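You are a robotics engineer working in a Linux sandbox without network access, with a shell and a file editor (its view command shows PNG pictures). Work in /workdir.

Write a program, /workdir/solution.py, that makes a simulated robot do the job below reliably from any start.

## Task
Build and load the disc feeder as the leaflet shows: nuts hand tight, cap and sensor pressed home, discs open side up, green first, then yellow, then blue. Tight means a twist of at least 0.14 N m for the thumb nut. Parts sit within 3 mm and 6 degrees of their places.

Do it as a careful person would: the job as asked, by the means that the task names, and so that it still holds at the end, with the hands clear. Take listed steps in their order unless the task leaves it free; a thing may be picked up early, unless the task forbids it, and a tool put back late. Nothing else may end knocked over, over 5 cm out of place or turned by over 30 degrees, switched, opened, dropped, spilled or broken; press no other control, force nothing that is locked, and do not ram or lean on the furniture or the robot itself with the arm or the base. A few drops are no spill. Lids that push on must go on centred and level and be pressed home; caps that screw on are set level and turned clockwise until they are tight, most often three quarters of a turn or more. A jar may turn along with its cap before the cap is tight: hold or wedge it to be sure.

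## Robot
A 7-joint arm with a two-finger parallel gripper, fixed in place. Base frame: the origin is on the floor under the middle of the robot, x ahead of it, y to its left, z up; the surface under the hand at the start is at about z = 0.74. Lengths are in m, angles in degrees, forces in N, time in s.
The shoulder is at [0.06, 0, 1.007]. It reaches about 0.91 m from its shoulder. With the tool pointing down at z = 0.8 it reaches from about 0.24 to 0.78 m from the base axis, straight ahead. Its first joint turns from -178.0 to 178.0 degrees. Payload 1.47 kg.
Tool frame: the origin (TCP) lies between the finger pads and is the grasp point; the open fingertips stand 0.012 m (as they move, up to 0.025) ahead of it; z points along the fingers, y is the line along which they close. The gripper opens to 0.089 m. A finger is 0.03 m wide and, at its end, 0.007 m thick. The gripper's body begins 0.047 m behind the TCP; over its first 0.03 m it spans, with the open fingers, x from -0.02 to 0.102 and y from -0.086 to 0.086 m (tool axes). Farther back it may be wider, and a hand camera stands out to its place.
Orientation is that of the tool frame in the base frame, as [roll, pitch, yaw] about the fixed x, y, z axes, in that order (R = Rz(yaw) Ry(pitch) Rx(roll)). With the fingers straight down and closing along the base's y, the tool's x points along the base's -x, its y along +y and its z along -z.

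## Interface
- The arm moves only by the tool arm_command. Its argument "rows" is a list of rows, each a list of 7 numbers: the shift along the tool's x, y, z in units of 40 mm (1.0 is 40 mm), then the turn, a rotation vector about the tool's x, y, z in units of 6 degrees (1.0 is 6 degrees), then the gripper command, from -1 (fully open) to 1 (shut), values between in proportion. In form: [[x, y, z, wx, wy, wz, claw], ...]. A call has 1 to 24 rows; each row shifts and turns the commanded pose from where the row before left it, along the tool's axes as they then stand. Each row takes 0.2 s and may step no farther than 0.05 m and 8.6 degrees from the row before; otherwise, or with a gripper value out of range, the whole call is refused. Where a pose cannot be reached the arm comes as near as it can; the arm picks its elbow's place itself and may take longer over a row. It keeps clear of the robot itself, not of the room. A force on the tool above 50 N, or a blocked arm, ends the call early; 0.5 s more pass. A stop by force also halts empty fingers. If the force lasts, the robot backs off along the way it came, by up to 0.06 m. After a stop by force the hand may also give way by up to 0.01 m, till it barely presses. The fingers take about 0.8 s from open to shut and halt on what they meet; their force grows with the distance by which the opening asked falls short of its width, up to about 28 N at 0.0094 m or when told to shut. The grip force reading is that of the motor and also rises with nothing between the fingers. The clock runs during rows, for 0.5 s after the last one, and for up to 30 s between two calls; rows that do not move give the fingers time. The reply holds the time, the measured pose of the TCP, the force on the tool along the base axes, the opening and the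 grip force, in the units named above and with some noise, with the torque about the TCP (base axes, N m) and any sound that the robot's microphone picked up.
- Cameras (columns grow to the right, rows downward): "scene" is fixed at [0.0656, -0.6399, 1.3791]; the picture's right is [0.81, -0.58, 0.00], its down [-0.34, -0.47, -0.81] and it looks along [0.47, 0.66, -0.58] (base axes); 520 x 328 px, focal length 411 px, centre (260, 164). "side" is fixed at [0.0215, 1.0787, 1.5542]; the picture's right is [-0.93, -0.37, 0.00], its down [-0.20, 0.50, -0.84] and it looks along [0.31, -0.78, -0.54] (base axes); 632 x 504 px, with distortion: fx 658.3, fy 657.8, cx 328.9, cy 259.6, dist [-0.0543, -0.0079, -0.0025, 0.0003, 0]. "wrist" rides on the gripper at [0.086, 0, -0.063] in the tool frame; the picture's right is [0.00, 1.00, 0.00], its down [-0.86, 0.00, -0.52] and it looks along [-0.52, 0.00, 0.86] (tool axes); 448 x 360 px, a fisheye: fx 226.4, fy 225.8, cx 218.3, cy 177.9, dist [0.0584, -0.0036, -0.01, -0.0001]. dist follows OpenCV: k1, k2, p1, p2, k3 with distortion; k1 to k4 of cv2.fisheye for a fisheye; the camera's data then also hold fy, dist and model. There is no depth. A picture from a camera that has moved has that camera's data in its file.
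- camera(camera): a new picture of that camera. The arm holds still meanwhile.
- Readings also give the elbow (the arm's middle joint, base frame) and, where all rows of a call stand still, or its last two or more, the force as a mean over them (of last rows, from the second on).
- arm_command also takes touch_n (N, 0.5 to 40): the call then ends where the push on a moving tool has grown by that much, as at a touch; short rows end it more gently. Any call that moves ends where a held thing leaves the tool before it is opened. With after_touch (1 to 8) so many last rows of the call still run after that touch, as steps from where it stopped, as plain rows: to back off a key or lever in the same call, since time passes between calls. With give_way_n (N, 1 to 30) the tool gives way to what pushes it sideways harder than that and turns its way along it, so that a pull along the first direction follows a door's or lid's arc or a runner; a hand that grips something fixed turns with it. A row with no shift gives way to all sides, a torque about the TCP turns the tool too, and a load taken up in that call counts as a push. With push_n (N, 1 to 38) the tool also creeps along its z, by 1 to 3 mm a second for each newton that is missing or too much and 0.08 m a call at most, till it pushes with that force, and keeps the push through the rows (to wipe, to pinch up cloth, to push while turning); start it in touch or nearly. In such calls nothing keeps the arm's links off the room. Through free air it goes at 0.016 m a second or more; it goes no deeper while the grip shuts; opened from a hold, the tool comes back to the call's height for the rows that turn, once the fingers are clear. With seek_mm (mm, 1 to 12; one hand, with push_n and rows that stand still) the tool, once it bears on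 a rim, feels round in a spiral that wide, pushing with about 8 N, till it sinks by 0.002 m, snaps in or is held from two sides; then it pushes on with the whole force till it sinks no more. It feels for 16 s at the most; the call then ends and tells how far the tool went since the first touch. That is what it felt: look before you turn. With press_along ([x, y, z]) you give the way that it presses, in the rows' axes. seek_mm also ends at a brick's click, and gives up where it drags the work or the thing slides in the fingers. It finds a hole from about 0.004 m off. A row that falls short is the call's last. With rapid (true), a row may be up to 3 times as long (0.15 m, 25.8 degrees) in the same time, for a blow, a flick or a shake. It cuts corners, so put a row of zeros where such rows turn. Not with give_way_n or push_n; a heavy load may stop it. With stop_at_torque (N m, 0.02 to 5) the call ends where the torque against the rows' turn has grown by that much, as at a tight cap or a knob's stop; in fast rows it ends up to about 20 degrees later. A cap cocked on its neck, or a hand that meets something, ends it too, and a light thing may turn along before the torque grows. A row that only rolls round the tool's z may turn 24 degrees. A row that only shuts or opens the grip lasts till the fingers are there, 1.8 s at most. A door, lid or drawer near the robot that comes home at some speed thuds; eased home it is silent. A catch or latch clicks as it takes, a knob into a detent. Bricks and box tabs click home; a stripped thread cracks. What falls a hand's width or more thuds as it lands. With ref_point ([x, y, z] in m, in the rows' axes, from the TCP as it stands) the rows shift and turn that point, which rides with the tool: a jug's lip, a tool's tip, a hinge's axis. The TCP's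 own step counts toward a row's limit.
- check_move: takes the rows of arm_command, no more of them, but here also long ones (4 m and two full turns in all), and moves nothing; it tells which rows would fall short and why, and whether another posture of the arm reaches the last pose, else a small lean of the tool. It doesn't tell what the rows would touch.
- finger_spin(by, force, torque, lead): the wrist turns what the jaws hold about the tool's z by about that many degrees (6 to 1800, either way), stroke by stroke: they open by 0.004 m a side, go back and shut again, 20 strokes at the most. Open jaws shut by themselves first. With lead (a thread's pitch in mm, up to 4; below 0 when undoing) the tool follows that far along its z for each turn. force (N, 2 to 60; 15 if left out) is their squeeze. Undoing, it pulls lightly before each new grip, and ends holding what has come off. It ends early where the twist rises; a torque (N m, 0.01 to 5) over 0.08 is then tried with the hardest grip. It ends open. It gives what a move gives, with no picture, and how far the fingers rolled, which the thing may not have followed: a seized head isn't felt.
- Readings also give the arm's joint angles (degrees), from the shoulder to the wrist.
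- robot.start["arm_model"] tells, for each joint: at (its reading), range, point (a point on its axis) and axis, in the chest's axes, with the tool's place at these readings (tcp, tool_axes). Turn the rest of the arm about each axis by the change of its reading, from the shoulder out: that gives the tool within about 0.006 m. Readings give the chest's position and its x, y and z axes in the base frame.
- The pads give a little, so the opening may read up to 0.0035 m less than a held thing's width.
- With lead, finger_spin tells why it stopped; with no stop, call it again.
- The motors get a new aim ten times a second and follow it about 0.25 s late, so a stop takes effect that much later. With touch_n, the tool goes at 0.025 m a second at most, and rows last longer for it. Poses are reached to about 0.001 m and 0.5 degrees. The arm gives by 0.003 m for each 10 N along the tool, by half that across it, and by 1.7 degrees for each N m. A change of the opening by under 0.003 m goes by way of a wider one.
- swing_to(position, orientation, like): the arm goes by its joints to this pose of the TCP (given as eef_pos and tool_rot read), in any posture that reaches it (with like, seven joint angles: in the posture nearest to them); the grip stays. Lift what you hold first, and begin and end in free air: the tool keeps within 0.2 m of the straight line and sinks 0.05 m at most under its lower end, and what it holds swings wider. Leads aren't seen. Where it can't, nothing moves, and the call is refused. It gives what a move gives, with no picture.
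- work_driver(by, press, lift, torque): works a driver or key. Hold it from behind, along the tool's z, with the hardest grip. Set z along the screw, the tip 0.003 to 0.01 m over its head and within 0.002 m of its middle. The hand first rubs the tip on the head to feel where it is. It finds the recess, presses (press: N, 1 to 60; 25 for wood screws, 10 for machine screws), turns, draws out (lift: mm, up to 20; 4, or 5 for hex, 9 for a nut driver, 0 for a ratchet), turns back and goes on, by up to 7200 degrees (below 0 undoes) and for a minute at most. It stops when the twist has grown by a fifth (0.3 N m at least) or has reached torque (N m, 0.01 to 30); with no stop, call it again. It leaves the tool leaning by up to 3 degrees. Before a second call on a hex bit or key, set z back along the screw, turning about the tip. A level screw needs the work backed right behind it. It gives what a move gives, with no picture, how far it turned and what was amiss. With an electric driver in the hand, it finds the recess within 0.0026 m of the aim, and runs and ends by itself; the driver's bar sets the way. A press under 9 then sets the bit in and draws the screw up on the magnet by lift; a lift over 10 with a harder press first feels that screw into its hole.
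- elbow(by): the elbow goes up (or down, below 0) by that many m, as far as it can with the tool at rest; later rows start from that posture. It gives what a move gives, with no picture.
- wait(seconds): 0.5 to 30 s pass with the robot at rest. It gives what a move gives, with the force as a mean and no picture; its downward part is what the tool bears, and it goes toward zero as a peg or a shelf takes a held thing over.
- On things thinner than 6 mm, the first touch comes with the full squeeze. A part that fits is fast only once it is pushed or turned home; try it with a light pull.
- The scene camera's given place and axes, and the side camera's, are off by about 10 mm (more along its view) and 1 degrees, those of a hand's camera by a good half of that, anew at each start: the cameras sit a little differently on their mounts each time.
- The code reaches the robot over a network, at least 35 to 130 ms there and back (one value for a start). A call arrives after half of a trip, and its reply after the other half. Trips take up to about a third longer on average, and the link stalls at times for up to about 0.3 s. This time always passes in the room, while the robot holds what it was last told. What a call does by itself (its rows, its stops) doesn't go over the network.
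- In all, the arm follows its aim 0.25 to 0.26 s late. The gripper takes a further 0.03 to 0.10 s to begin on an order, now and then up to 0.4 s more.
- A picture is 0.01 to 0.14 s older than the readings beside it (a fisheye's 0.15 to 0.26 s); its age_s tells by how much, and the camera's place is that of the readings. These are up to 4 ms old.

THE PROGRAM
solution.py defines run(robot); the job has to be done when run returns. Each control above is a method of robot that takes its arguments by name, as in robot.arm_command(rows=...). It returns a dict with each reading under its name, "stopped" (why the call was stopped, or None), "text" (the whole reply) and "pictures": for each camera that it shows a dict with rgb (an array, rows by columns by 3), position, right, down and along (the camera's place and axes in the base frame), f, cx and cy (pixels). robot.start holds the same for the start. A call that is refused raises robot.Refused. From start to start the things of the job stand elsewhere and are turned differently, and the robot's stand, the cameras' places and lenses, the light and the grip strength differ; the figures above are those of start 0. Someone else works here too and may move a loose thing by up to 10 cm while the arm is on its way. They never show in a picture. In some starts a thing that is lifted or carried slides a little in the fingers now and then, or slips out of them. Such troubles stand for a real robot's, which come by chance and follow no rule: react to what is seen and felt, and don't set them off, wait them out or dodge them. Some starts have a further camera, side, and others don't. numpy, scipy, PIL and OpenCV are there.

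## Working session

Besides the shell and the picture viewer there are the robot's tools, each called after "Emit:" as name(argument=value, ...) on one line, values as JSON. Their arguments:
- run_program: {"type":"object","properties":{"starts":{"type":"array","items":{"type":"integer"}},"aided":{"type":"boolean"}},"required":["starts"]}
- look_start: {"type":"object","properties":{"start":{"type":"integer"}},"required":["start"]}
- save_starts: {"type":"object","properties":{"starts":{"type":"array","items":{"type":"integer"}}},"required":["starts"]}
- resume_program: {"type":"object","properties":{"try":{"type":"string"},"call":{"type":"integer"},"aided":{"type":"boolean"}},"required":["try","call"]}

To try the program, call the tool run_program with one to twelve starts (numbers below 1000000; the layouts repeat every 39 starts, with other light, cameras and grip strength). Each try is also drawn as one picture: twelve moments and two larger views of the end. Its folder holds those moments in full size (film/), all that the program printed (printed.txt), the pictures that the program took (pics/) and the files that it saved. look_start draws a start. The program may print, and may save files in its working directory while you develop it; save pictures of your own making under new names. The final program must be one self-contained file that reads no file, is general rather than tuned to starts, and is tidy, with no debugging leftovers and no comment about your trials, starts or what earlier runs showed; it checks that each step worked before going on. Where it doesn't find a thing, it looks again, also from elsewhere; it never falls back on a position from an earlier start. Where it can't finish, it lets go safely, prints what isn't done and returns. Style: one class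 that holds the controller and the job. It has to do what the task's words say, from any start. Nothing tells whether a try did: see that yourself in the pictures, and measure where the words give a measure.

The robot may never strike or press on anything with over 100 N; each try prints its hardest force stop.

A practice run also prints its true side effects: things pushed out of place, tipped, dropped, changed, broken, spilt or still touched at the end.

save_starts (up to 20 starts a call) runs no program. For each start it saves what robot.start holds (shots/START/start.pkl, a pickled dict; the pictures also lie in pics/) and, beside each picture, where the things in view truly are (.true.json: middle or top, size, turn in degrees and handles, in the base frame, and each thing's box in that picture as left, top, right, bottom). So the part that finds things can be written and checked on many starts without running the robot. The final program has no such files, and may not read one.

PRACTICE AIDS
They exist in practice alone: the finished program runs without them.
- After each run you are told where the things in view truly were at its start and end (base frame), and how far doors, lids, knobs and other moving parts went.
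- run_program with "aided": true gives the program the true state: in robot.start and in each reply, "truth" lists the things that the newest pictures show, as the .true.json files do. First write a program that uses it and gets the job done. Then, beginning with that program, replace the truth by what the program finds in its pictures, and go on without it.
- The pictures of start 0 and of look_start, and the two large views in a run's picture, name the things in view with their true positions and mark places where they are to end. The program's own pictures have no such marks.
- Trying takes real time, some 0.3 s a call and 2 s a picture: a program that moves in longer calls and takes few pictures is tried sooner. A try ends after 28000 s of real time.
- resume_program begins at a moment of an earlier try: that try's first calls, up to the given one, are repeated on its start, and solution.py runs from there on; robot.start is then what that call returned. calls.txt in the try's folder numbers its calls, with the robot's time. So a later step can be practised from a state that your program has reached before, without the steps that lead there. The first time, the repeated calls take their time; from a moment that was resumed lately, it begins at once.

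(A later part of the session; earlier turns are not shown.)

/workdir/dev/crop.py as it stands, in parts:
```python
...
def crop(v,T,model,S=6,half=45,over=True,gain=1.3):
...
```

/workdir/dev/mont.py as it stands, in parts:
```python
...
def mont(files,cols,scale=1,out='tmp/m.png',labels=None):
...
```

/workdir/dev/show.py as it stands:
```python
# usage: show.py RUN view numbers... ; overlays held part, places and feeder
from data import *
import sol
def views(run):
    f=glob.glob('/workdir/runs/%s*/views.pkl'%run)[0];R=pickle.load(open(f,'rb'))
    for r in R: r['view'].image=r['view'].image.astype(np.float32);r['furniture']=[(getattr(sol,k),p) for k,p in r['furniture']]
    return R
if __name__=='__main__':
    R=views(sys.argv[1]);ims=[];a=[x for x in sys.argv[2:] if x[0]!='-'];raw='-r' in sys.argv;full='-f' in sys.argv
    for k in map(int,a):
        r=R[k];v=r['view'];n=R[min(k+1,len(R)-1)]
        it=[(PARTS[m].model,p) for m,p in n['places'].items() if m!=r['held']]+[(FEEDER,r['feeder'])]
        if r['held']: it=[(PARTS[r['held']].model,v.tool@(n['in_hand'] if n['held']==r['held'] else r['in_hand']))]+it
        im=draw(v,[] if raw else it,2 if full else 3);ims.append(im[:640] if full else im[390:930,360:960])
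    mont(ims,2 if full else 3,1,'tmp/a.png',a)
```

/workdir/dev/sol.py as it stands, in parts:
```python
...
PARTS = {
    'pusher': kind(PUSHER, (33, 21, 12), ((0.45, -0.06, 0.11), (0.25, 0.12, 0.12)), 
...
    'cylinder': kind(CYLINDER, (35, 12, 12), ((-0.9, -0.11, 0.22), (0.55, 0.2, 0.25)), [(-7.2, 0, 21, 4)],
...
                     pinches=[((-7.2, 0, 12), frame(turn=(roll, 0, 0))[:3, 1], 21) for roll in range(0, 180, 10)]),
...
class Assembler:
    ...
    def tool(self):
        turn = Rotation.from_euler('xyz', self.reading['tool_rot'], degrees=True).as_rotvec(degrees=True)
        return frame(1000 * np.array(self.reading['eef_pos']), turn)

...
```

```bash
cd /workdir && cat dev/src/3_vision.py dev/src/4_search.py
```

```text
# --------------------------------------------------------------------------------------------- vision

MOUNT = frame((86.2, 0, -63.5), (0, 0, 90)) @ frame(turn=(-31.15, 0, 0))
MOUNT_SLACK = np.array([6, 6, 6, 0.8, 0.8, 0.8])


def make_view(picture, tool, gap):
    """A picture with what is needed to project into it. A hand camera's pose follows from the tool's."""
    axes = Rotation.from_matrix(np.c_[picture['right'], picture['down'], picture['along']])
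    return SimpleNamespace(
        image=cv2.GaussianBlur(np.asarray(picture['rgb'], np.float32), (0, 0), 0.5), tool=tool, gap=gap,
        pose=frame(1000 * np.array(picture['position']), axes.as_rotvec(degrees=True)),
        focal=np.array([picture['f'], picture.get('fy', picture['f'])]),
        centre=np.array([picture['cx'], picture['cy']]), dist=picture.get('dist', np.zeros(4)),
        fisheye=picture.get('model') == 'fisheye')


def project(view, points):
    """The pixels of points given in the camera's frame, and which of them lie in the picture."""
    radial = np.hypot(points[..., 0], points[..., 1]) + 1e-9
    angle = np.minimum(np.arctan2(radial, points[..., 2]), 1.3)
    ray = angle if view.fisheye else np.tan(angle)
    bend = 0
    for factor in view.dist[3::-1] if view.fisheye else view.dist[1::-1]:
        bend = (bend + float(factor)) * ray * ray
    pixels = points[..., :2] * (ray * (1 + bend) / radial)[..., None] * view.focal + view.centre
    height, width = view.image.shape[:2]
    x, y = pixels[..., 0], pixels[..., 1]
    inside = (x > 3) & (x < width - 4) & (y > 3) & (y < (300 if view.fisheye else height - 4))
    return pixels, inside & (angle < (1.05 if view.fisheye else 0.75))


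def sample(view, pixels):
    grid = pixels.reshape(len(pixels), -1, 2).astype(np.float32)
    return cv2.remap(view.image, grid, None, cv2.INTER_CUBIC).reshape(*pixels.shape[:-1], 3)


def in_sight(view, points, screens):
    """Which points (base frame) are hidden neither by the fingers nor by the screens (model, pose)."""
    eye, seen = view.pose[:3, 3], np.ones(len(points), bool)
    for model, pose in screens + ([] if view.tool is None else [(fingers(round(view.gap)), view.tool)]):
        ray = eye - points
        share = np.clip(((pose[:3, 3] - points) * ray).sum(1) / (ray * ray).sum(1), 0, 1)
        near = seen & (np.linalg.norm(points + ray * share[:, None] - pose[:3, 3], axis=1) < model.reach + 2)
        if near.any():
            back = inverse(pose)
            seen[near] = ~hides(model, apply(back, points[near]), apply(back, eye), margin=1.0)
    return seen


def match_edges(view, model, pose, screens, reach):
    """Looks for the model's visible edges in the picture, up to reach pixels to either side.

    Returns the edge points (camera frame), their normals in the picture, how far along these the edge
    was found, and its sharpness.
    """
    to_camera = inverse(view.pose) @ pose
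    eye = inverse(to_camera)[:3, 3]
    edges = outline_from(model, eye)
    points = apply(to_camera, edges[:, :3])
    pixels, inside = project(view, points)
    along = project(view, points + edges[:, 3:] @ to_camera[:3, :3].T)[0] - pixels
    scale = np.linalg.norm(along, axis=1)
    keep = np.flatnonzero(inside & (scale > 0.25 * view.focal[0] / np.linalg.norm(points, axis=1)))
    keep = keep[~hides(model, edges[keep, :3], eye)]
    keep = keep[in_sight(view, apply(pose, edges[keep, :3]), screens)]
    if len(keep) < 6:
        return None
    points, pixels, along = points[keep], pixels[keep], along[keep] / scale[keep, None]
    normal = along[:, ::-1] * (-1, 1)

    pairs = cKDTree(pixels).query_pairs(3.0, output_type='ndarray')
    pairs = np.vstack([pairs, pairs[:, ::-1]])
    aside = np.abs(((pixels[pairs[:, 1]] - pixels[pairs[:, 0]]) * normal[pairs[:, 0]]).sum(1))
    crowded = np.zeros(len(keep), bool)
    crowded[pairs[(aside > 0.7) & (aside < 2.3), 0]] = True

    steps = np.arange(-reach - 1, reach + 1.01, 0.5)
    grid = (pixels[:, None, None] + normal[:, None, None] * steps[:, None, None]
            + along[:, None, None] * np.array([-1, 0, 1])[:, None])
    strip = sample(view, grid)
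    profile, steps = strip.mean(2), steps[2:-2]
    slope = np.linalg.norm(profile[:, 2:] - profile[:, :-2], axis=2)
    lengthwise = np.linalg.norm(strip[:, 2:-2, 2] - strip[:, 2:-2, 0], axis=2)
    before, here, after = slope[:, :-2], slope[:, 1:-1], slope[:, 2:]
    peaks = np.maximum(here - 0.6 * lengthwise, 0) * ((here > before) & (here >= after))
    best = np.arange(len(keep)), np.argmax(peaks * np.exp(-(steps / reach) ** 2), axis=1)
    bend = np.minimum(before[best] - 2 * here[best] + after[best], -1e-6)
    offset = steps[best[1]] + np.clip(0.25 * (before[best] - after[best]) / bend, -0.5, 0.5)
    weight = np.minimum(scale[keep], 1.5) * np.where(crowded, 0.1, 1)
    contrast = peaks[best] / (6 + 0.1 * np.linalg.norm(profile[:, 2:-2][best], axis=1))
    return SimpleNamespace(points=points, normal=normal, offset=offset, weight=weight,
                           sharpness=np.minimum(contrast * (3 if model.clear else 1), 1))


def fit(model, start, views, slack, screens=(), reaches=(4, 2.5, 1.5, 1.5), pivot=None, mount_slack=None):
    """Moves a model from start until its edges lie on those in the views.

    slack tells how far it may be off along and about the axes of the pivot, or else its own. With
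    mount_slack the hand camera's place on the hand is fitted too, and the views are corrected.
    Returns the pose, the share of the visible edges that were found (support), and the length of the
    edges found less that of those missed (merit).
    """
    stiffness = np.diag(1 / np.r_[slack, np.full(6, 1e-4) if mount_slack is None else mount_slack] ** 2)
    cameras = [view.pose for view in views]
    pivot = start if pivot is None else pivot
    change, result = np.zeros(12), SimpleNamespace(pose=start, support=0.0, merit=0.0)
    for reach in reaches:
        slopes, offsets, weights, sharps = [], [], [], []
        for view in views:
            found = match_edges(view, model, result.pose, list(screens), reach)
            if found is None:
                continue
            pixels = project(view, found.points)[0]
            pull = np.stack([((project(view, found.points + 0.1 * axis)[0] - pixels) * found.normal).sum(1) * 10
                             for axis in np.eye(3)], axis=1)
            to_pivot = inverse(frame(result.pose[:3, 3] - start[:3, 3]) @ pivot) @ view.pose
            local = pull @ to_pivot[:3, :3].T
            slopes.append(np.c_[local, np.radians(np.cross(apply(to_pivot, found.points), local)),
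                                -pull, -np.radians(np.cross(found.points, pull))])
            offsets.append(found.offset)
            weights.append(found.weight)
            sharps.append(found.sharpness)
        if not slopes:
            return SimpleNamespace(pose=start, support=0.0, merit=0.0)
        slope, offset, weight, sharp = map(np.concatenate, (slopes, offsets, weights, sharps))
        step = np.zeros(12)
        for _ in range(8):
            miss = offset - slope @ step
            trust = weight * sharp ** 2 / (1 + (4 * miss / reach) ** 2)
            step = np.linalg.solve(slope.T @ (slope * trust[:, None]) + stiffness,
                                   slope.T @ (trust * offset) - stiffness @ change)
        change += step
        support = np.average(np.minimum(2 * sharp, 1) * np.exp(-(miss / 0.7) ** 2), weights=weight)
        result = SimpleNamespace(pose=pivot @ frame(change[:3], change[3:6]) @ inverse(pivot) @ start,
                                 support=support, merit=(support - 0.3) * weight.sum() / len(views))
        if mount_slack is not None:
            for view, camera in zip(views, cameras):
                view.pose = camera @ frame(change[6:9], change[9:])
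    return result


def colours(view, points, screens=()):
    """The log colours of those points (base frame) that the view shows."""
    pixels, inside = project(view, apply(inverse(view.pose), points))
    inside &= in_sight(view, points, list(screens))
    return np.log(np.maximum(sample(view, pixels), 0) + 10)[inside]


def painter(bench, paint):
    """A function that rates log colours by how like the paint they are.

    A paint is a colour relative to the bench's: the mean and spread of (brightness, red - green,
    blue - green) in logarithms.
    """
    if paint is None:
        return None
    mix = np.array([[1 / 3, 1, 0], [1 / 3, -1, -1], [1 / 3, 0, 1]], np.float32)
    mean, spread = np.float32(paint[0] + bench @ mix), np.float32(paint[1])
    return lambda colour: np.exp(-(((colour @ mix - mean) / spread) ** 2).sum(-1))


def likeness(model, pose, views, paint, screens):
    """How like the paint the model's visible surface looks in the views, from 0 to 1."""
    if paint is None:
        return 1.0
    points, seen = model.skin[:200], []
    for view in views:
        facing = points[~hides(model, points, apply(inverse(pose), view.pose[:3, 3]))]
        seen.append(colours(view, apply(pose, facing), screens))
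    seen = np.vstack(seen)
    return float(paint(seen).mean()) if len(seen) else 0.0


def lay_flat(view, plane, grid, screens):
    """The picture as it lies on a level plane: log colours, edge directions and a weight for each cell."""
    camera = inverse(plane) @ view.pose
    points = np.dstack([grid, np.zeros(grid.shape[:2], np.float32)]) - camera[:3, 3].astype(np.float32)
    pixels, inside = project(view, points @ camera[:3, :3].astype(np.float32))
    coarse = apply(plane, (points[::4, ::4] + camera[:3, 3]).reshape(-1, 3))
    free = in_sight(view, coarse, screens).reshape(points[::4, ::4].shape[:2]).astype(np.uint8)
    inside &= cv2.resize(cv2.erode(free, None), inside.shape[::-1], interpolation=cv2.INTER_NEAREST) > 0
    colour = np.log(cv2.remap(view.image, pixels.astype(np.float32), None, cv2.INTER_LINEAR) + 10)
    slope = (cv2.Sobel(colour, -1, 1, 0) + 1j * cv2.Sobel(colour, -1, 0, 1)) / 8
    return colour, slope, inside * (1e2 * camera[2, 3] / (points ** 2).sum(2)) ** 3


def search(model, height, views, window, size, yaws=(0,), paint=None, screens=(), cell=2.0, count=1):
    """Finds a model that stands on the window's plane, within size of its origin, by its top face.

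    The views are laid flat at the height of that face, where they agree on it, and compared with its
    outline and with the paint (a function that rates log colours). Returns the best (score, pose).
    """
    rim = int((np.abs(np.r_[model.low[:2], model.high[:2]]).max() * 1.2 + 12) / cell)
    xs, ys = (cell * np.arange(-int(s / cell) - rim, int(s / cell) + rim + 1, dtype=np.float32) for s in size)
    grid = np.dstack(np.meshgrid(xs, ys))
    faint = 0.012 if model.clear else 0.03
    edge_map, paint_map, total = 0, 0, np.full(grid.shape[:2], 1e-6)
    for view in views:
        colour, slope, weight = lay_flat(view, window @ frame((0, 0, height)), grid, list(screens))
        edge_map = edge_map + weight * (slope * slope).sum(2) / ((np.abs(slope) ** 2).sum(2) + faint ** 2)
        paint_map = paint_map + weight * (paint(colour) if paint else 0)
        total += weight
    padded = [fft.next_fast_len(n) for n in total.shape]
    edge_map, paint_map = (fft.fft2((m / total).astype(np.complex64), padded) for m in (edge_map, paint_map))

    edges = outline_from(model, np.array([0, 0, 1e4]))
    edges = edges[(np.abs(edges[:, 5]) < 0.1) & (np.abs(edges[:, 2] - height + 2) < 10.5) & (edges[:, 2] > 1)]
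    edges = edges[~hides(model, edges[:, :3], np.array([0, 0, 1e4]))]
    spots = np.mgrid[-rim:rim + 0.1:0.5, -rim:rim + 0.1:0.5].reshape(2, -1).T * cell
    depth = gap_to(model, np.c_[spots, np.full(len(spots), 1.2)])
    face, border = spots[depth < -0.6], spots[(depth > 2) & (depth < 7)]

    def correlate(spectrum, points, values, turn):
        place = (points[:, 0] + 1j * points[:, 1]) * turn / cell
        template = np.zeros(padded, np.complex64)
        np.add.at(template, (np.round(place.imag).astype(int), np.round(place.real).astype(int)), values)
        return fft.ifft2(spectrum * np.conj(fft.fft2(template))).real[rim:len(ys) - rim, rim:len(xs) - rim]

    best, best_yaw = -1.0, 0.0
    for yaw in yaws:
        turn = np.exp(1j * np.radians(yaw))
        score = correlate(edge_map, edges, -((edges[:, 3] + 1j * edges[:, 4]) * turn) ** 2 / len(edges), turn)
        if paint:
            values = np.r_[np.full(len(face), 1 / len(face)), np.full(len(border), -0.7 / len(border))]
            score = np.sqrt(np.maximum(score, 0) * np.maximum(correlate(paint_map, np.r_[face, border], values, turn), 0))
        best, best_yaw = np.maximum(best, score), np.where(score > best, yaw, best_yaw)
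    found, grid = [], grid[rim:-rim, rim:-rim]
    for _ in range(count):
        peak = np.unravel_index(best.argmax(), best.shape)
        found.append((float(best[peak]), window @ level(*grid[peak], 0, best_yaw[peak])))
        best[np.linalg.norm(grid - grid[peak], axis=2) < model.high[:2].min() * 1.5] = -1
    return found


def calibrate(views, guess):
    """Finds the feeder in the hand camera's views and corrects that camera's place on the hand.

    Returns the feeder's pose, or None if it isn't near the guess.
    """
    marks = np.array([[x, y, 20] for x in (-140, 140) for y in (-60, 60)])
    sightings = []
    for view in views:
        score, pose = search(FEEDER, 17, [view], guess, (60, 60), np.arange(-10, 11, 2), cell=2.5)[0]
        if score > 0.35:
            found = fit(FEEDER, pose, [view], (5, 5, 8, 1, 1, 2), reaches=(6, 4, 3, 2, 1.5))
            if found.support > 0.45:
                sightings.append((view, apply(inverse(view.pose) @ found.pose, marks)))
    if len(sightings) < 3:
        return None

    def misses(change):
        feeder, mount = guess @ level(*change[:4]), frame(change[4:7], change[7:])
        return np.concatenate([change[4:] / MOUNT_SLACK] + [
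            (project(view, apply(inverse(view.pose @ mount) @ feeder, marks))[0] - project(view, seen)[0]).ravel()
            for view, seen in sightings])

    change = least_squares(misses, np.zeros(10), loss='soft_l1').x
    for view in views:
        view.pose = view.pose @ frame(change[4:7], change[7:])
    found = fit(FEEDER, guess @ level(*change[:4]), views, (5, 5, 5, 0.05, 0.05, 1), reaches=(3, 2, 1.5, 1.5),
                mount_slack=MOUNT_SLACK)
    return found.pose if found.support > 0.4 else None


DIRECTIONS = np.array([d / np.linalg.norm(d) for d in np.array(list(product((-1, -0.41, 0, 0.41, 1), repeat=3)))
                       if np.abs(d).max() == 1])
TILE, BORDER = 56, 150


def responses(view, model, paint):
    """Maps of a picture: for each of eight directions where such an edge is near, then the paint."""
    colour = np.log(view.image + 10)
    slope = (cv2.Sobel(colour, -1, 1, 0) + 1j * cv2.Sobel(colour, -1, 0, 1)) / 8
    edge = (slope * slope).sum(2) / ((np.abs(slope) ** 2).sum(2) + (0.015 if model.clear else 0.04) ** 2)
    painted = paint(colour) if paint else np.ones(edge.shape, np.float32)
    maps = np.array([np.maximum(-(edge * np.exp(-1j * np.pi * k / 4)).real, 0) ** 2 for k in range(8)], np.float32)
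    maps = np.array([cv2.GaussianBlur(cv2.dilate(layer, None), (0, 0), 1.3) for layer in maps])
    maps = (maps - 0.5 * maps.mean(0)) * np.sqrt(cv2.dilate(painted, None, iterations=3))
    return np.pad(np.r_[maps, painted[None]], ((0, 0), (BORDER, BORDER), (BORDER, BORDER))).astype(np.float32)


def aspects(model, middle):
    """Some edge points and some surface points of the model as it is seen from each direction."""
    edges, faces = [], []
    for eye in middle + 260 * DIRECTIONS:
        outline, skin = outline_from(model, eye), model.skin[:300]
        crosswise = np.abs(outline[:, 3:] @ (eye - middle)) < 245
        edges.append(spread_over(outline[crosswise & ~hides(model, outline[:, :3], eye)], 60))
        faces.append(spread_over(skin[~hides(model, skin, eye)], 24))
    edges = np.array(edges)
    return np.concatenate([edges[..., :3], faces], axis=1) - middle, edges[..., 3:]


def rummager(model, middle, views, paint, ground, screens):
    """A function that searches a tile of the bench for a model that may lie any way up.

    It takes the tile's centre and the directions in the model that may point up. It sets the model
    down on the ground in each such attitude, all over the tile, and returns the best (score, pose).
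    """
    maps = [responses(view, model, paint) for view in views]
    points, tangents = aspects(model, middle)
    probes = np.r_[spread_over(model.edges[:, :3], 50), model.skin[:30]] - middle
    probes *= 1 - 2 / np.linalg.norm(probes, axis=1, keepdims=True)
    steps = np.arange(2 - TILE / 2, TILE / 2, 4)
    headings = np.array([level(0, 0, 0, yaw)[:3, :3] for yaw in range(0, 360, 12)])

    def rate(view, layers, turns, middles):
        to_camera, (_, rows, columns) = inverse(view.pose), layers.shape
        typical = np.median(middles, axis=1)
        aspect = np.argmax(np.einsum('oji,oj->oi', turns, view.pose[:3, 3] - typical) @ DIRECTIONS.T, axis=1)
        cloud = apply(to_camera, typical[:, None] + points[aspect] @ turns.transpose(0, 2, 1))
        pixels = project(view, cloud)[0]
        along = tangents[aspect] @ (to_camera[:3, :3] @ turns).transpose(0, 2, 1)
        along = project(view, cloud[:, :60] + along)[0] - pixels[:, :60]
        layer = np.full(pixels.shape[:2], 8)
        layer[:, :60] = np.round(np.arctan2(along[..., 1], along[..., 0]) * 8 / np.pi) % 8
        pixels = np.round(pixels - project(view, apply(to_camera, typical))[0][:, None])
        offsets = (pixels @ (1, columns) + layer * rows * columns).astype(np.int32)
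        origins = (np.round(project(view, apply(to_camera, middles))[0] + BORDER) @ (1, columns)).astype(np.int32)
        values = layers.take(origins[:, :, None] + offsets[:, None], mode='clip')
        return values[..., :60].mean(2) * (0.15 + values[..., 60:].mean(2))

    def rummage(centre, ups, count):
        spots = np.array([(centre[0] + x, centre[1] + y, 0) for x in steps for y in steps])
        marks = spread_over(spots, 12)
        marks[:, 2] = ground(marks) + middle[2]
        shares = [(project(view, apply(inverse(view.pose), marks))[1] & in_sight(view, marks, screens)).mean()
                  / np.linalg.norm(view.pose[:3, 3] - marks[0]) ** 2 for view in views]
        chosen, found = [k for k in np.argsort(shares)[-4:] if shares[k] > 0.3 * max(shares)], []
        for up in ups if chosen else ():
            turns = headings @ righting(up)[:3, :3]
            feet = probes @ turns.transpose(0, 2, 1)
            middles = np.tile(spots, (len(turns), 1, 1))
            middles[..., 2] = (ground(spots[:, None, :2] + feet[:, None, :, :2]) - feet[:, None, :, 2]).max(2) + 1.5
            score = np.average([rate(views[k], maps[k], turns, middles) for k in chosen], 0,
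                               [shares[k] for k in chosen])
            peaks = score.max(1)
            for k in np.flatnonzero((peaks >= np.roll(peaks, 1)) & (peaks > np.roll(peaks, -1) - 1e-9)):
                pose = frame(middles[k, score[k].argmax()])
                pose[:3, :3] = turns[k]
                found.append((float(peaks[k]), pose @ frame(-middle)))
        return sorted(found, key=lambda sighting: -sighting[0])[:count]

    return rummage
```

```bash
cd /workdir && cat dev/src/5_plan.py; cat dev/t_plan.py dev/t_why.py dev/replay.py
```

```text
# ---------------------------------------------------------------------------------------------- parts

QUARTER_TURNS = [frame(turn=turn) for turn in Rotation.create_group('O').as_rotvec(degrees=True) if turn.any()]


def kind(model, core, paint, grips, goal, entry, fall=0, period=0, centre_x=0, least=0.2, reversible=False,
         snaps=False, pinches=None):
    """Describes a part.

    core is the half size of its main body and period the turn after which it fits again (0: round).
    goal is its place on the feeder, fall how far above that it is let go, and entry how far above that
    again it first meets the feeder. The grips (x, yaw, width, height of the fingertips) serve to fit it,
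    the pinches (point, axis, width) to stand it upright. Its rests are the directions that may point up
    when it lies flat, and its twins the turns that leave it looking much the same.
    """
    core, middle, axes = np.array(core, float), np.array([centre_x, 0, core[2]]), np.eye(3)
    flats, attitudes, turns = np.r_[axes, -axes], DIRECTIONS, QUARTER_TURNS
    if not period:
        axes = np.array([level(0, 0, 0, yaw)[:3, 0] for yaw in range(0, 180, 15)] + [(0, 0, 1)])
        attitudes = np.array([frame(turn=(0, lean, 0))[:3, 2] for lean in range(0, 91 if reversible else 181, 15)])
        flats = attitudes[::6]
        turns = [] if reversible else [frame(turn=turn) for turn in ((180, 0, 0), (90, 0, 0), (-90, 0, 0), (0, 90, 0), (0, -90, 0))]
    widths = 2 * np.linalg.norm(axes * core, axis=1)
    rests = np.r_[axes, -axes]
    heights = np.linalg.norm(rests * core, axis=1)
    footing = np.array([core[np.abs(up) < 0.01].min() if period or abs(up[2]) > 0.5 else core[2] for up in rests])
    return SimpleNamespace(
        model=model, middle=middle, core=core, paint=paint, grips=grips, goal=level(*goal), entry=entry, fall=fall,
        period=period, flats=flats, attitudes=attitudes,
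        least=least, reversible=reversible, snaps=snaps, rests=rests, heights=heights,
        tipping=np.degrees(np.arctan2(footing, heights)), steps=1 - (np.abs(rests) if reversible else rests)[:, 2],
        pinches=[(middle, axis, width) for axis, width in zip(axes, widths) if width < 70] if pinches is None else pinches,
        twins=[about(middle, turn) for turn in turns if np.abs(np.abs(apply(turn, core)) - core).max() < 1.5],
        corners=np.r_[spread_over(model.edges[:, :3], 250), model.skin[:80]])


def nut(y):
    return kind(NUT, (11, 11, 6), ((-0.1, 0.04, -0.29), (0.8, 0.12, 0.16)), [(0, 0, 22, 2.5)], (STUD_X, y, 57), 8,
                reversible=True)


def disc(paint, layer):
    return kind(DISC, (20, 20, 12), paint, [(0, 0, 40, 11), (0, 0, 40, 14.5)], (STUD_X, 0, 14 + 24 * layer), 9, 104 - 24 * layer)


PARTS = {
    'pusher': kind(PUSHER, (33, 21, 12), ((0.45, -0.06, 0.11), (0.25, 0.12, 0.12)), 
                   [(0, 0, 42, 11), (0, 0, 42, 14.5), (15, 0, 42, 12), (-15, 0, 42, 12)], (-1.9, 0, 14), 27, period=360, least=0.28),
    'cylinder': kind(CYLINDER, (35, 12, 12), ((-0.9, -0.11, 0.22), (0.55, 0.2, 0.25)), [(-7.2, 0, 21, 4)],
                     (POST_X + 56.5, 0, 30), 18, period=360, centre_x=-7.2, least=0.13,
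                     pinches=[((-7.2, 0, 12), frame(turn=(roll, 0, 0))[:3, 1], 21) for roll in range(0, 180, 10)]),
    'sensor': kind(SENSOR, (16, 10, 17), ((-0.3, 0.52, -0.37), (0.7, 0.25, 0.38)), [(0, 90, 32, 14), (0, 0, 20, 14)],
                   (125.1, 46.17, 14), 8, period=360, snaps=True),
    'bridge': kind(BRIDGE, (29, 63, 8), ((-0.35, -0.42, 0.5), (0.6, 0.22, 0.22)), [(0, 90, 58, 3)],
                   (STUD_X, 0, 41), 24, period=180,
                   pinches=[((0, y, 8), (1, 0, 0), 58) for y in (-30, 0, 30)]
                   + [((0, y, 8), (0, 0, 1), 16) for y in (-45, 45)] + [((0, y, 11), (0, 1, 0), 41) for y in (-42.6, 42.6)]),
    'cap': kind(CAP, (8, 8, 7.3), ((0.1, 0.02, -0.8), (0.6, 0.14, 0.38)), [(6, 0, 16, 3)],
                (POST_X, 0, 46), 10, snaps=True),
    'first nut': nut(-STUD_Y),
    'second nut': nut(STUD_Y),
    'tube': kind(TUBE, (25, 25, 40), None, [(0, 0, 50, 48)], (STUD_X, 0, 47), 10, least=0.14, reversible=True),
    'green disc': disc(((-0.3, -0.6, -0.22), (0.6, 0.33, 0.27)), 0),
    'yellow disc': disc(((0.08, 0.09, -0.55), (0.6, 0.14, 0.33)), 1),
    'blue disc': disc(((-0.26, -0.35, 0.58), (0.6, 0.25, 0.25)), 2),
}
PAPER = ((0.1, -0.03, 0.13), (0.6, 0.12, 0.13))


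def plain_pose(part, pose):
    """The simplest of the poses that a part's symmetry makes equal."""
    if part.reversible and pose[2, 2] < 0:
        pose = pose @ about(part.middle, frame(turn=(180, 0, 0)))
    if not part.period and 3 < lean_of(pose) < 177:
        pose = pose @ level(0, 0, 0, np.degrees(np.arctan2(pose[2, 1], pose[2, 0])))
    return pose


def laid_flat(part, pose, ground):
    """The part turned about its middle onto the nearest of its rests, and set on the ground."""
    rest, middle = np.argmax(part.rests @ pose[2, :3]), apply(pose, part.middle)
    pose = about(middle, righting(pose[:3, :3] @ part.rests[rest])) @ pose
    return raised(pose, ground(middle) + part.heights[rest] - middle[2])


# ------------------------------------------------------------------------------------------------ arm

SHOULDER = np.array([60, 0, 1007.0])
OPEN = 88.8


def hand(position, yaw, tilt=0.0):
    """The tool pointing down with its camera toward yaw, and its fingers tilted that way."""
    return level(*position, yaw) @ frame(turn=(180, 0, 0)) @ frame(turn=(0, tilt, 0))


def azimuth(position):
    return np.degrees(np.arctan2(position[1] - SHOULDER[1], position[0] - SHOULDER[0]))


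def radius_of(position):
    return np.hypot(position[0] - SHOULDER[0], position[1] - SHOULDER[1])


def twist_of(tool):
    """The turn of the wrist: 0 with the camera on the side away from the robot."""
    return wrap(np.degrees(np.arctan2(tool[0, 1], -tool[1, 1])) - azimuth(tool[:3, 3]))


def wrist_of(tool):
    twist = np.radians(twist_of(tool))
    return apply(tool, (-76 * np.cos(twist), -76 * np.sin(twist), -247))


def stretch(tool):
    """The distance from the shoulder to the wrist."""
    x, y, z = apply(inverse(tool), SHOULDER)
    return np.hypot(np.hypot(x, y) - 76, z + 247)


def posture(tool):
    """About the joint angles that reach a pose with the elbow up."""
    wrist = wrist_of(tool)
    span = np.clip(np.linalg.norm(wrist - SHOULDER), 60, 648)
    upper = 79.8 - np.degrees(np.arcsin((wrist - SHOULDER)[2] / span) + np.arccos((span - 34700 / span) / 595.4))
    elbow = 203 - np.degrees(np.arccos((211966 - span ** 2) / 209104))
    tilt = np.degrees(np.arctan2(tool[:3, 2] @ level(0, 0, 0, azimuth(wrist))[:3, 0], -tool[2, 2]))
    return np.array([azimuth(wrist), upper, 0, elbow, 0, 180 - upper - elbow - tilt, -twist_of(tool)])


def in_reach(tool, margin=0):
    """Whether the arm gets there, with the margin neither stretched nor folded."""
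    radius, (heading, _, _, elbow, _, wrist, roll) = radius_of(tool[:3, 3]), posture(tool)
    return (stretch(tool) < 646 - margin and elbow < 178 - margin / 3 and wrist > margin - 85
            and radius_of(wrist_of(tool)) > 98 + margin and abs(heading - azimuth(tool[:3, 3])) < 60
            and abs(roll) < np.clip(radius / 2.5, 60, 155) - margin)


def hull(tool, *gaps):
    """Points all over the hand, with the fingers at these openings, and over the end of the forearm."""
    wrist = wrist_of(tool)
    span = np.linalg.norm(wrist - SHOULDER)
    slope = np.arcsin((SHOULDER - wrist)[2] / span) + np.arccos(min((span + 34400 / span) / 702, 1))
    forearm = level(*wrist, azimuth(wrist)) @ frame(turn=(0, np.degrees(slope), 0))
    return np.vstack([apply(tool, fingers(round(gap)).skin) for gap in gaps]
                     + [apply(tool, PALM.skin), apply(forearm, FOREARM.skin)])


def line(start, end, step):
    """Poses, a row apart, straight from start to end."""
    change = inverse(start) @ end
    count = int(max(np.linalg.norm(change[:3, 3]) / step, np.linalg.norm(turn_of(change)) / 7.5)) + 1
    return [start @ frame(change[:3, 3] * share, turn_of(change) * share)
            for share in np.arange(1, count + 1) / count]


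def arc(start, end, pull):
    """Poses close together that lead round the robot's axis, pulled in on the way."""
    def polar(tool):
        position, twist = tool[:3, 3], twist_of(tool)
        lean = turn_of(inverse(hand(position, azimuth(position) + twist)) @ tool)
        return np.r_[azimuth(position), radius_of(position), position[2], twist, lean]

    first, last, poses = polar(start), polar(end), []
    count = int(np.abs((last - first) / (1, 10, 20, 3, 3, 3, 3)).max() + abs(pull) / 4) + 2
    for share in np.linspace(0, 1, count):
        angle, radius, z, twist, *lean = first + (last - first) * share
        position = apply(level(*SHOULDER[:2], 0, angle), (radius - pull * np.sin(np.pi * share), 0, z))
        poses.append(hand(position, angle + twist) @ frame(turn=lean))
    return poses


def thin_out(poses, step):
    """Fewer poses along the same way, a row apart."""
    kept = [poses[0]]
    for pose, following in zip(poses[1:], poses[2:] + [None]):
        if following is None or len(line(kept[-1], following, step)) > 1:
            kept += line(kept[-1], pose, step)
    return kept[1:]


# ---------------------------------------------------------------------------------------------- grips

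RELEASES = np.array([hand((0, 0, 0), 0, tilt) @ frame(turn=(roll, 0, 0))
                     for tilt in np.arange(-35, 61, 2.5) for roll in (0, -15, 15, -30, 30, -40, 40)])


@lru_cache(None)
def hand_depths(width):
    """How far below the TCP the hand reaches in each of the releases, as it lets go of this width."""
    site = frame((550, 0, 780))
    return np.array([780 - hull(site @ tool, width, width + 10)[:, 2].min() for tool in RELEASES])


def plan_release(part, in_hand, width):
    """How to lean the hand so that the part, let go, comes to rest nearest to upright.

    Returns the cost of that, and the tool's pose over a spot at the origin.
    """
    ups = RELEASES[:, 2, :3]
    nearness = ups @ in_hand[:3, :3] @ part.rests.T
    rest, lean = nearness.argmax(1), np.degrees(np.arccos(np.minimum(nearness.max(1), 1)))
    middle = apply(in_hand, part.middle)
    depth = np.maximum(-(ups @ apply(in_hand, part.corners).T).min(1), hand_depths(round(width)) + 1.5)
    fall = depth + ups @ middle - part.heights[rest]
    cost = (60 * part.steps[rest] + fall + fall ** 2 / 10 + 8 * (lean / part.tipping[rest]) + 5 * np.abs(ups[:, 1])
            + 200 * (lean > 0.7 * part.tipping[rest]) + 2 * np.abs(ups[:, 0]))
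    best = cost.argmin()
    return cost[best], frame((*-apply(RELEASES[best], middle)[:2], depth[best])) @ RELEASES[best]


def fitting_grips(part):
    """The grips from above by which a part can be fitted, as (cost, its pose in the hand, width)."""
    return [(4 * rank, inverse(level(0, 0, 0, yaw + turn) @ hand((x, 0, height + fingertip(width)), flip)), width)
            for rank, (x, yaw, width, height) in enumerate(part.grips) for flip in (0, 180)
            for turn in ((0,) if part.period else range(0, 360 - 180 * (x == 0), 15))]


def righting_grips(part, place, floor):
    """Grips on a part as it lies, as (cost, its pose in the hand, width), the most useful first."""
    grips, weight = [], apply(place, part.middle)
    for (point, axis, width), side in product(part.pinches, (1, -1)):
        x, y, z = side * place[:3, :3] @ axis
        if abs(z) > 0.6:
            continue
        point = apply(place, point)
        across = level(*point, np.degrees(np.arctan2(-x, y))) @ frame(turn=(np.degrees(np.arcsin(z)), 0, 0))
        for tilt, shift in product((-32, -20, -10, 0, 10, 20, 30, 40, 50, 60), (0, -5, 5, -10, 10)):
            leaning = across @ hand((0, 0, 0), 0, tilt)
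            for depth in (14, 10, 7, 4, 1.5):
                tips = apply(leaning, [(shift + a, b * (width / 2 + 10), depth) for a in (-15, 15) for b in (-1, 1)])
                tool = leaning @ frame((shift, 0, depth - fingertip(width)))
                if tips[:, 2].min() > floor + 1.5 and in_reach(tool, 6):
                    in_hand = inverse(tool) @ place
                    insecurity = 1.2 * max(10 - depth, 0) + abs(shift) / 3 + np.hypot(*(point - weight)[:2]) / 3
                    strain = abs(tilt) / 15 + abs(twist_of(tool)) / 30 + 12 * abs(z)
                    grips.append((plan_release(part, in_hand, width)[0] + insecurity + strain, in_hand, width))
    return sorted(grips, key=lambda grip: grip[0])


def way_in(part, in_hand, width):
    """How far back along its fingers the hand must be for their tips to clear the part."""
    points = apply(in_hand, part.corners)
    return fingertip(width) - points[np.abs(points[:, 0]) < 40, 2].min() + 10

# planner and flow on all layouts from the true places, with a kinematic mock
from replay import *
import json,time,sol
def layout(st):
    T={}
    for f in glob.glob('/workdir/shots/%d/pics/*.true.json'%st):
        d=json.load(open(f))
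        for t in (d if isinstance(d,list) else d['things']): T[(t['name'],round(t['centre'][0],2),round(t['centre'][1],2))]=t
    return list(T.values())
FE=pickle.load(open('/workdir/tmp/feed0.pkl','rb'))
class Mock:
    Refused=KeyError
    def __init__(s): s.T=hand((450,0,1050),0);s.gap=OPEN;s.start=s.read();s.calls=0;s.low=(99,'');s.far=0;s.swings=0
    def read(s,stop=None): return dict(eef_pos=s.T[:3,3]/1e3,tool_rot=Rotation.from_matrix(s.T[:3,:3]).as_euler('xyz',degrees=True),finger_gap=s.gap/1e3,stopped=stop,text='snap',**{'joint angles':list(posture(s.T))})
    def check(s):
        A=s.A;P=hull(s.T,s.gap);who=sys._getframe(3).f_code.co_name
        if A.held and who in('follow',): P=np.r_[P,apply(s.T@A.in_hand,PARTS[A.held].corners)]
        c=min(clearance(P,A.things(but=A._name),10),P[:,2].min()-740)
        if c<s.low[0]: s.low=(round(float(c),1),A._name+':'+who)
        s.far+=not in_reach(s.T,-5)
    def arm_command(s,rows,**o):
        s.calls+=1
        for r in rows:
            assert np.linalg.norm(r[:3])*40<=50 and np.linalg.norm(r[3:6])*6<=8.6,r
            s.T=s.T@frame(np.array(r[:3])*40,np.array(r[3:6])*6);g=OPEN*(1-r[6])/2
            w=s.A.width if s.A.held else s.A._w if sys._getframe(3).f_code.co_name=='pick' and sys._getframe(2).f_code.co_name=='set_fingers' else 0
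            s.gap=max(g,w);s.check()
        if 'push_n' in o: s.T=s.A._seat
        return s.read()
    def swing_to(s,position,orientation,like):
        s.calls+=1;s.swings+=1;s.T=frame(np.array(position)*1e3,Rotation.from_euler('xyz',orientation,degrees=True).as_rotvec(degrees=True));s.check();return s.read()
    def wait(s,seconds): return s.read()
    def finger_spin(s,**o): s.gap=32;return s.read('twist')
class Blind(Assembler):
    def look(s): return SimpleNamespace(tool=s.tool)
    def inspect(s,name): pass
    def check_hold(s): return 0
    def is_home(s,name): s.places[name]=s.feeder@PARTS[name].goal;return True
    def plan_grip(s,name): g=Assembler.plan_grip(s,name);s._w=g[1];return g
    def seat(s,name,goal): s._seat=goal@inverse(s.in_hand);return Assembler.seat(s,name,goal)
    def note(s,*w):
        if w[0]=='grip' and w[-1]>1: s.story.append('%s:tilt%.0f'%(s._name[:6],w[-1]))
        if w[0]=='park': s.story.append('%s:park(%.0f,%.0f)'%(s._name[:6],w[3],w[5]))
        if w[0]=='MISHAP': s.story.append(str(w[2]))
sol.fit=lambda model,start,*a,**k: SimpleNamespace(pose=start,support=1,merit=1)
def world(st):
    R=Mock();A=R.A=Blind(R);A.story=[];_,x,y,yaw=FE[st];W=A.feeder=level(x*1e3,y*1e3,740,yaw);L=layout(st);A.furniture=[(FEEDER,W)]
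    names={'pusher block':['pusher'],'air cylinder':['cylinder'],'magazine bridge':['bridge'],'magazine tube':['tube'],'test disc':['green disc','yellow disc','blue disc'],'light sensor':['sensor'],'thumb nut':['first nut','second nut'],'pivot cap':['cap']}
    for t in L:
        P=level(t['centre'][0]*1e3,t['centre'][1]*1e3,t['foot_top_z'][0]*1e3,t['yaw'])
        if t['name']=='leaflet': A.leaflet=[(LEAFLET,P)]
        elif t['name']=='kitting tray': A.furniture.append((TRAY,P))
        elif names.get(t['name']): A.places[names[t['name']].pop(0)]=P
    if not A.leaflet: A.leaflet=[(LEAFLET,W@level(0,310,0))]
    return R,A
if __name__=='__main__':
  for st in map(int,sys.argv[1:]):
    R,A=world(st);t=time.time()
    for n in PARTS:
        A._name=n
        if n not in A.places: A.places[n]=A.feeder@PARTS[n].goal;A.story.append('('+n+')');continue
        try: A.install(n)
        except RuntimeError as e: A.story.append('FATAL %s'%e);A.held=None;A.places[n]=A.feeder@PARTS[n].goal
    print(st,'calls',R.calls,R.swings,'low',R.low,'far',R.far,A.story,'%.0fs'%(time.time()-t),flush=True)
from t_plan import *
st,n=int(sys.argv[1]),sys.argv[2]
R,A=world(st);A._name=n;p=PARTS[n];P=A.places[n]
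for m in list(PARTS)[:list(PARTS).index(n)]: A.places[m]=A.feeder@PARTS[m].goal
print(st,n,'r',radius_of(P[:3,3]),'az',azimuth(P[:3,3]),'in feeder',(inverse(A.feeder)@P)[:3,3],'in leaflet',(inverse(A.leaflet[0][1])@P)[:3,3],'leaflet seen',any(t['name']=='leaflet' for t in layout(st)),'leaflet normal vs az',wrap(yaw_of(A.leaflet[0][1])+90-azimuth(P[:3,3])))
G=righting_grips(p,P,740);print(len(G),'grips')
rows=[]
for c,ih,w in G:
    t=P@inverse(ih);cl=[clearance(hull(t,w,w+7),[q],30) for q in A.things(but=n)]
    rows.append((round(min(cl),1),int(np.argmin(cl))==len(cl)-1,round(c),round(180-lean_of(t)),round(twist_of(t)),round(stretch(t)),ih[:3,3].round(),A.rate(n,P,ih,w,(7,12,20))))
for r in sorted(rows,key=lambda r:-r[0])[:5]: print(r)
from show import *
import sol
def state(R,k):
    r=R[k];A=Assembler(SimpleNamespace(start=dict(eef_pos=[.45,0,1.0],tool_rot=[180,0,0],finger_gap=.0888)))
    T=r['view'].tool;A.reading=dict(eef_pos=T[:3,3]/1e3,tool_rot=Rotation.from_matrix(T[:3,:3]).as_euler('xyz',degrees=True),finger_gap=r['view'].gap/1e3);A.aim=T
    A.feeder=r['feeder'];A.bench_colour=r['bench'];A.places=dict(r['places']);A.held,A.in_hand,A.width=r['held'],r['in_hand'],r['width']
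    A.leaflet=[f for f in r['furniture'] if f[0] is LEAFLET];A.furniture=[f for f in r['furniture'] if f[0] is not LEAFLET]
    A.note=lambda *w: print('  #',*w)
    return A
```

```bash
cd /workdir && ls runs | tail -12 && for d in runs/01[6-9]*; do echo == $d; grep "== install\|# gripped\|# seat\|# seek" $d/log.txt | sed 's/== install \(.*\) cpu.*/\n\1/' | tr '\n' ' ' | sed 's/  */ /g;s/ \(pusher\|cylinder\|sensor\|bridge\|cap\|first\|second\|tube\|green\|yellow\|blue\)/\n\1/g' | cut -c1-260; echo; done
```

```text
013_start5
013_start6
013_start8
014_start8
015_start0
016_start3
016_start6
017_start0
018_start3
018_start6
019_start3
019_start6
== runs/016_start3

pusher # gripped 0.63 [ 0. 0.23 -0.01] [-0.49 -0.37 0.44] 

== runs/016_start6

pusher # gripped 0.62 [-0.01 0.01 -0.01] [ 1.09 -0.97 0.45] # seat [ 0.47 0.41 -0.01] False
cylinder # gripped 0.61 [ 0.1 -0.01 -0.02] [0.2 0.16 0.99] # seat [ 0.56 0.33 -0.11] False
sensor # gripped 0.80 [-0.26 -0.08 -0. ] [-0.32 -1.24 0.66] # seat [-0.41 -0.14 -0.08] True
bridge # gripped 0.85 [ 0.07 0.01 -0.04] [-0.03 -0.56 -0.35] # seat [0.5 0.33 0.12] False
cap # gripped 0.70 [-1.27 0.1 0. ] [ 0.29 -0.3 0.54] # seat [ 1.71 -0.97 5.5 ] False # seek [ 1.87 -1.76 -1.14] True
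first nut # gripped 0.66 [0.14 0.05 0. ] [-0.25 1.04 0.55] # seat [0.19 0.08 6.27] False # gripped 0.72 [-0.18 0.03 -0. ] [-1.92 -0.73 0.11] # gripped 0.76 [-0.22 -0.01 0. ] [-1.05 0.03 0.31] # gripped 0.87 [-0.87 0.08 0.01] [ 0.2 0.13 -1.12] # gripped 0.57 [-

== runs/017_start0

== runs/018_start3

pusher 

== runs/018_start6

pusher 

== runs/019_start3

pusher # gripped 0.72 [-0.35 0.1 -0.01] [-0.27 -0.43 0.57] # seat [ 0.08 0.68 -0.15] False
cylinder # gripped 0.60 [0.03 0.17 0.01] [-0.15 -0.1 -0.43] # seat [ 0.12 0.86 -0.47] False
sensor # gripped 0.89 [-0.04 0.25 -0. ] [-0.16 -0.48 0.6 ] # seat [-0.07 -0.31 -0.09] True
bridge # gripped 0.83 [-0.38 0.21 -0.07] [-0.21 -0.09 0.05] # seat [ 0.21 0.64 -0.17] False
cap # gripped 0.61 [-0.17 0.03 -0. ] [ 0.43 -0.12 0.32] # seat [0.24 0.4 1.82] False # seek [-0.29 0.22 -2.83] True
first nut # gripped 0.71 [-0.25 0.16 0. ] [-0.71 0.31 -0.19] # seat [-0.22 -0.02 5.63] False
second nut # gripped 0.44 [-0.16 0.1 -0. ] [-0.7 -0.1 0.11] # seat [-0.14 -0.15 5.7 ] False
tube # gripped 0.50 [-0.36 -0. -0.01] [-0.07 0.44 0.98] # seat [ 0.59 0.56 -0.73] False
green disc # gripped 0.51 [-0.17 0.21 0.01] [-0.23 -0.37 0.17] # seat [ 0.08 0.38 -0.2 ] False 

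== runs/019_start6

pusher # gripped 0.60 [-0.15 0.24 -0. ] [ 0.68 -0.79 0.52] # seat [ 0.44 -0.05 -0.13] False
cylinder # gripped 0.55 [ 0. 0.36 -0.04] [0.02 0.46 0.04] # seat [ 0.53 -0.19 -0.22] False
sensor # gripped 0.79 [-0.29 0.23 -0.01] [-0.87 -0.28 -0.29] # seat [0.26 0.22 5.39] False # seek [-0.04 0.22 -0.31] True
bridge # gripped 0.87 [-0.31 0.27 -0.02] [ 0.31 -0.78 -0.16] # seat [ 0.67 0.35 -0.13] False
cap # gripped 0.54 [-1.24 0.16 -0. ] [-0.01 -1.12 0.07] # seat [ 1.41 -0.67 5.77] False # seek [ 1.6 -1.48 -0.73] True
first nut # gripped 0.71 [-0.17 0.2 0. ] [ 0.1 -0.62 -0.86] # seat [0.02 0.07 5.96] False
second nut # gripped 0.75 [-0.55 0.21 0. ] [-1.22 -0.6 0.74] # seat [-0.13 0.18 6.09] False
tube # gripped 0.46 [0.1 0.15 0.01] [ 0.62 0.24 -0.15] # seat [0.57 0.38 0.1 ] False
green disc # gripped 0.59 [-0.31 0.16 0.01] [-0.09 0.38 -0.38] # seat [ 0.03 -0.07 -0.96] False
yellow disc # gripped 0.71 [-0.53 0.22 -0. ] [-0.46 0.54 0.84] # seat [-0.05 0.11 -0.62] False
blue disc # gripped 0.68 [-0.43 0.38 -0. ] [ 0.08 -0.46 -1.21] # seat [-0.69 -0.37 -0.17] False 
grep: runs/017_start0/log.txt: No such file or directory
```

```bash
cd /workdir && cat dev/show.py dev/crop.py; sed -n '/== install cap/,/== install first/p' runs/019_start6/log.txt | cut -c1-220
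```

```text
# usage: show.py RUN view numbers... ; overlays held part, places and feeder
from data import *
import sol
def views(run):
    f=glob.glob('/workdir/runs/%s*/views.pkl'%run)[0];R=pickle.load(open(f,'rb'))
    for r in R: r['view'].image=r['view'].image.astype(np.float32);r['furniture']=[(getattr(sol,k),p) for k,p in r['furniture']]
    return R
if __name__=='__main__':
    R=views(sys.argv[1]);ims=[];a=[x for x in sys.argv[2:] if x[0]!='-'];raw='-r' in sys.argv;full='-f' in sys.argv
    for k in map(int,a):
        r=R[k];v=r['view'];n=R[min(k+1,len(R)-1)]
        it=[(PARTS[m].model,p) for m,p in n['places'].items() if m!=r['held']]+[(FEEDER,r['feeder'])]
        if r['held']: it=[(PARTS[r['held']].model,v.tool@(n['in_hand'] if n['held']==r['held'] else r['in_hand']))]+it
        im=draw(v,[] if raw else it,2 if full else 3);ims.append(im[:640] if full else im[390:930,360:960])
    mont(ims,2 if full else 3,1,'tmp/a.png',a)
# crop.py out RUN:view:name ... raw|overlay close crops round a part
from show import *
def crop(v,T,model,S=6,half=45,over=True,gain=1.3):
    c=apply(T,(model.low+model.high)/2);uv=project(v,apply(inverse(v.pose),c))[0]
    im=cv2.resize(np.clip(v.image[:,:,::-1]*gain,0,255).astype(np.uint8),None,fx=S,fy=S,interpolation=cv2.INTER_CUBIC)
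    if over:
        f=match_edges(v,model,T,[],1.5)
        if f is not None:
            for q,o,k in zip(project(v,f.points)[0],f.offset,f.sharpness):
                x,y=np.round((q+0.5)*S-0.5).astype(int);im[y:y+2,x:x+2]=(0,255,0) if abs(o)<0.6 and k>.2 else (0,0,255)
    im=cv2.copyMakeBorder(im,half*S,half*S,half*S,half*S,0);x,y=(uv*S).astype(int)
    return im[y:y+2*half*S,x:x+2*half*S]
def part_views(R,name,who=('pick','check_hold')):
    out=[]
    for k,r in enumerate(R):
        n=R[min(k+1,len(R)-1)];v=r['view']
        if r['who'] not in who: continue
        if r['held']==name: T=v.tool@(n['in_hand'] if n['held']==name else r['in_hand'])
        elif r['held'] is None and name in n['places'] and name not in r['fitted'] and distance(n['places'][name],v.tool)<25: T=n['places'][name]
        else: continue
        out.append((k,v,T))
    return out
if __name__=='__main__':
    ims=[];name=sys.argv[1];half=int(sys.argv[2])
    for run in sys.argv[3:]:
        if run[0]=='-': continue
        for k,v,T in part_views(views(run),name)[:4]:
            ims.append(crop(v,T,PARTS[name].model,max(2,220//half),half,'-r' not in sys.argv))
    mont(ims,4,1,'tmp/a.png')
== install cap cpu 59
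154 follow<travel<hover 12  [295.9 465.6 833.5] F [-0.1 -0.5 -0.7] gap 88.8 J [ 50  20  14 115  -7  46   8]   
  view 38 inspect<pick<install
  # settle cap 0.77 23.37 rival 0.56 22.87 lean 0.00 180.00 [ 0.12 -0.91 -0.03]
  # newest 0.78
  # grip [-6.   -0.   28.19] [-109.58 -142.8    -0.  ] 16 20 twist -3.09 lean 0.00
157 follow<travel<pick 5  [295.4 464.8 788.7] F [-0.3  0.8 -0.9] gap 36.4 J [ 51  25  13 116  -9  40  10]   
  view 39 inspect<pick<install
  # settle cap 0.61 19.41 rival 0.48 18.53 lean 0.00 180.00 [ 0.08 -0.52  0.1 ]
  # newest 0.65
160 align<pick<install   [296.8 463.9 792.2] F [-0.3  0.  -0.4] gap 36.4 J [ 50  24  13 116  -8  40   9]   dev 0 dz 0
161 pick<install<work 3 {'touch_n': 6} [296.3 463.2 770.9] F [ 0.6 -0.9  0.8] gap 36.4 J [ 51  27  12 117  -9  37  10]   
162 set_fingers<pick<install 2  [296.3 463.3 770.9] F [0.4 0.4 0. ] gap 16.1 J [ 51  27  12 117  -9  37  10]   
  view 40 pick<install<_install2
  # gripped 0.54 [-1.24  0.16 -0.  ] [-0.01 -1.12  0.07]
165 pick<install<work 3 {'touch_n': 14} [295.2 464.7 783.1] F [-0.2 -0.2  0.4] gap 16.1 J [ 51  26  13 117  -9  39   9]   
166 follow<travel<bring 12  [365.9 373.2 838.5] F [-0.2  0.7 -0.1] gap 16.1 J [ 25  14  26 124  -9  44 -78]   
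  view 41 check_hold<bring<put
  # hold 0.45 [0.   0.01 0.04] [-0.  0.  0.] <
  # hold 0.48 [ 0.49  0.01 -0.07] [-0.    1.67  0.  ] 
169 align<bring<put   [366.3 373.6 826.2] F [-0.5 -0.3  0.4] gap 16.1 J [ 26  16  26 124 -10  42 -77]   dev 0 dz 0
  view 42 check_hold<bring<put
  # hold 0.40 [0.   0.01 0.06] [-0.  0.  0.] <
  # hold 0.42 [ 0.53  0.01 -0.01] [-0.    1.84  0.  ] 
172 press<seat<put 11 {'push_n': 6} [367.5 372.9 819.3] F [ 0.8 -3.6  5. ] gap 16.1 J [ 26  17  25 124 -11  41 -76]   
  # seat [ 1.41 -0.67  5.77] False
173 press<seat<put 6 {'push_n': 25, 'seek_mm': 3} [367.5 371.9 812.8] F [ 0.4  0.4 -0.4] gap 16.1 J [ 26  17  25 125 -12  39 -76] STOP stopped in row 6: it sank and bears again, or is held from two sides; the commanded p
  # seek [ 1.6  -1.48 -0.73] True
174 set_fingers<release<put 2  [367.4 371.9 812.7] F [-0.3  0.5  0. ] gap 25.3 J [ 26  17  25 125 -12  39 -76]   
175 release<put<install 3  [366.7 372.1 835. ] F [-0.6  0.9  0. ] gap 25.3 J [ 25  14  26 125 -10  42 -77]   
176 install<work<run 3  [366.2 371.6 858.8] F [0.1 0.  0.7] gap 88.3 J [ 24  11  27 124  -8  46 -79]   
  view 43 is_home<install<_install2
  # home cap 0.76 0.18 [-0.22  0.08  1.76  0.08]
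== install first nut cpu 66
```

```bash
cd /workdir && cat > dev/t6.py <<'E'
from crop import *
R=views(sys.argv[1]);name=sys.argv[2];ims=[]
for k in map(int,sys.argv[3:]):
    r=R[k];n=R[min(k+1,len(R)-1)];v=r['view']
    T=v.tool@(n['in_hand'] if n['held']==name else r['in_hand']) if r['held']==name else n['places'][name]
    for over in (False,True): ims.append(crop(v,T,PARTS[name].model,5,36,over))
mont(ims,4,1,'tmp/a.png')
E
cd /workdir && OMP_NUM_THREADS=1 PYTHONPATH=dev python3 dev/t6.py 019_start6 cap 38 39 40 41 42 43
```

```text
Traceback (most recent call last):
  File "/workdir/dev/t6.py", line 1, in <module>
    from crop import *
  File "/workdir/dev/crop.py", line 2, in <module>
    from show import *
  File "/workdir/dev/show.py", line 2, in <module>
    from data import *
  File "/workdir/dev/data.py", line 2, in <module>
    from sol import *
  File "/workdir/dev/sol.py", line 14, in <module>
    import cv2
ModuleNotFoundError: No module named 'cv2'
```

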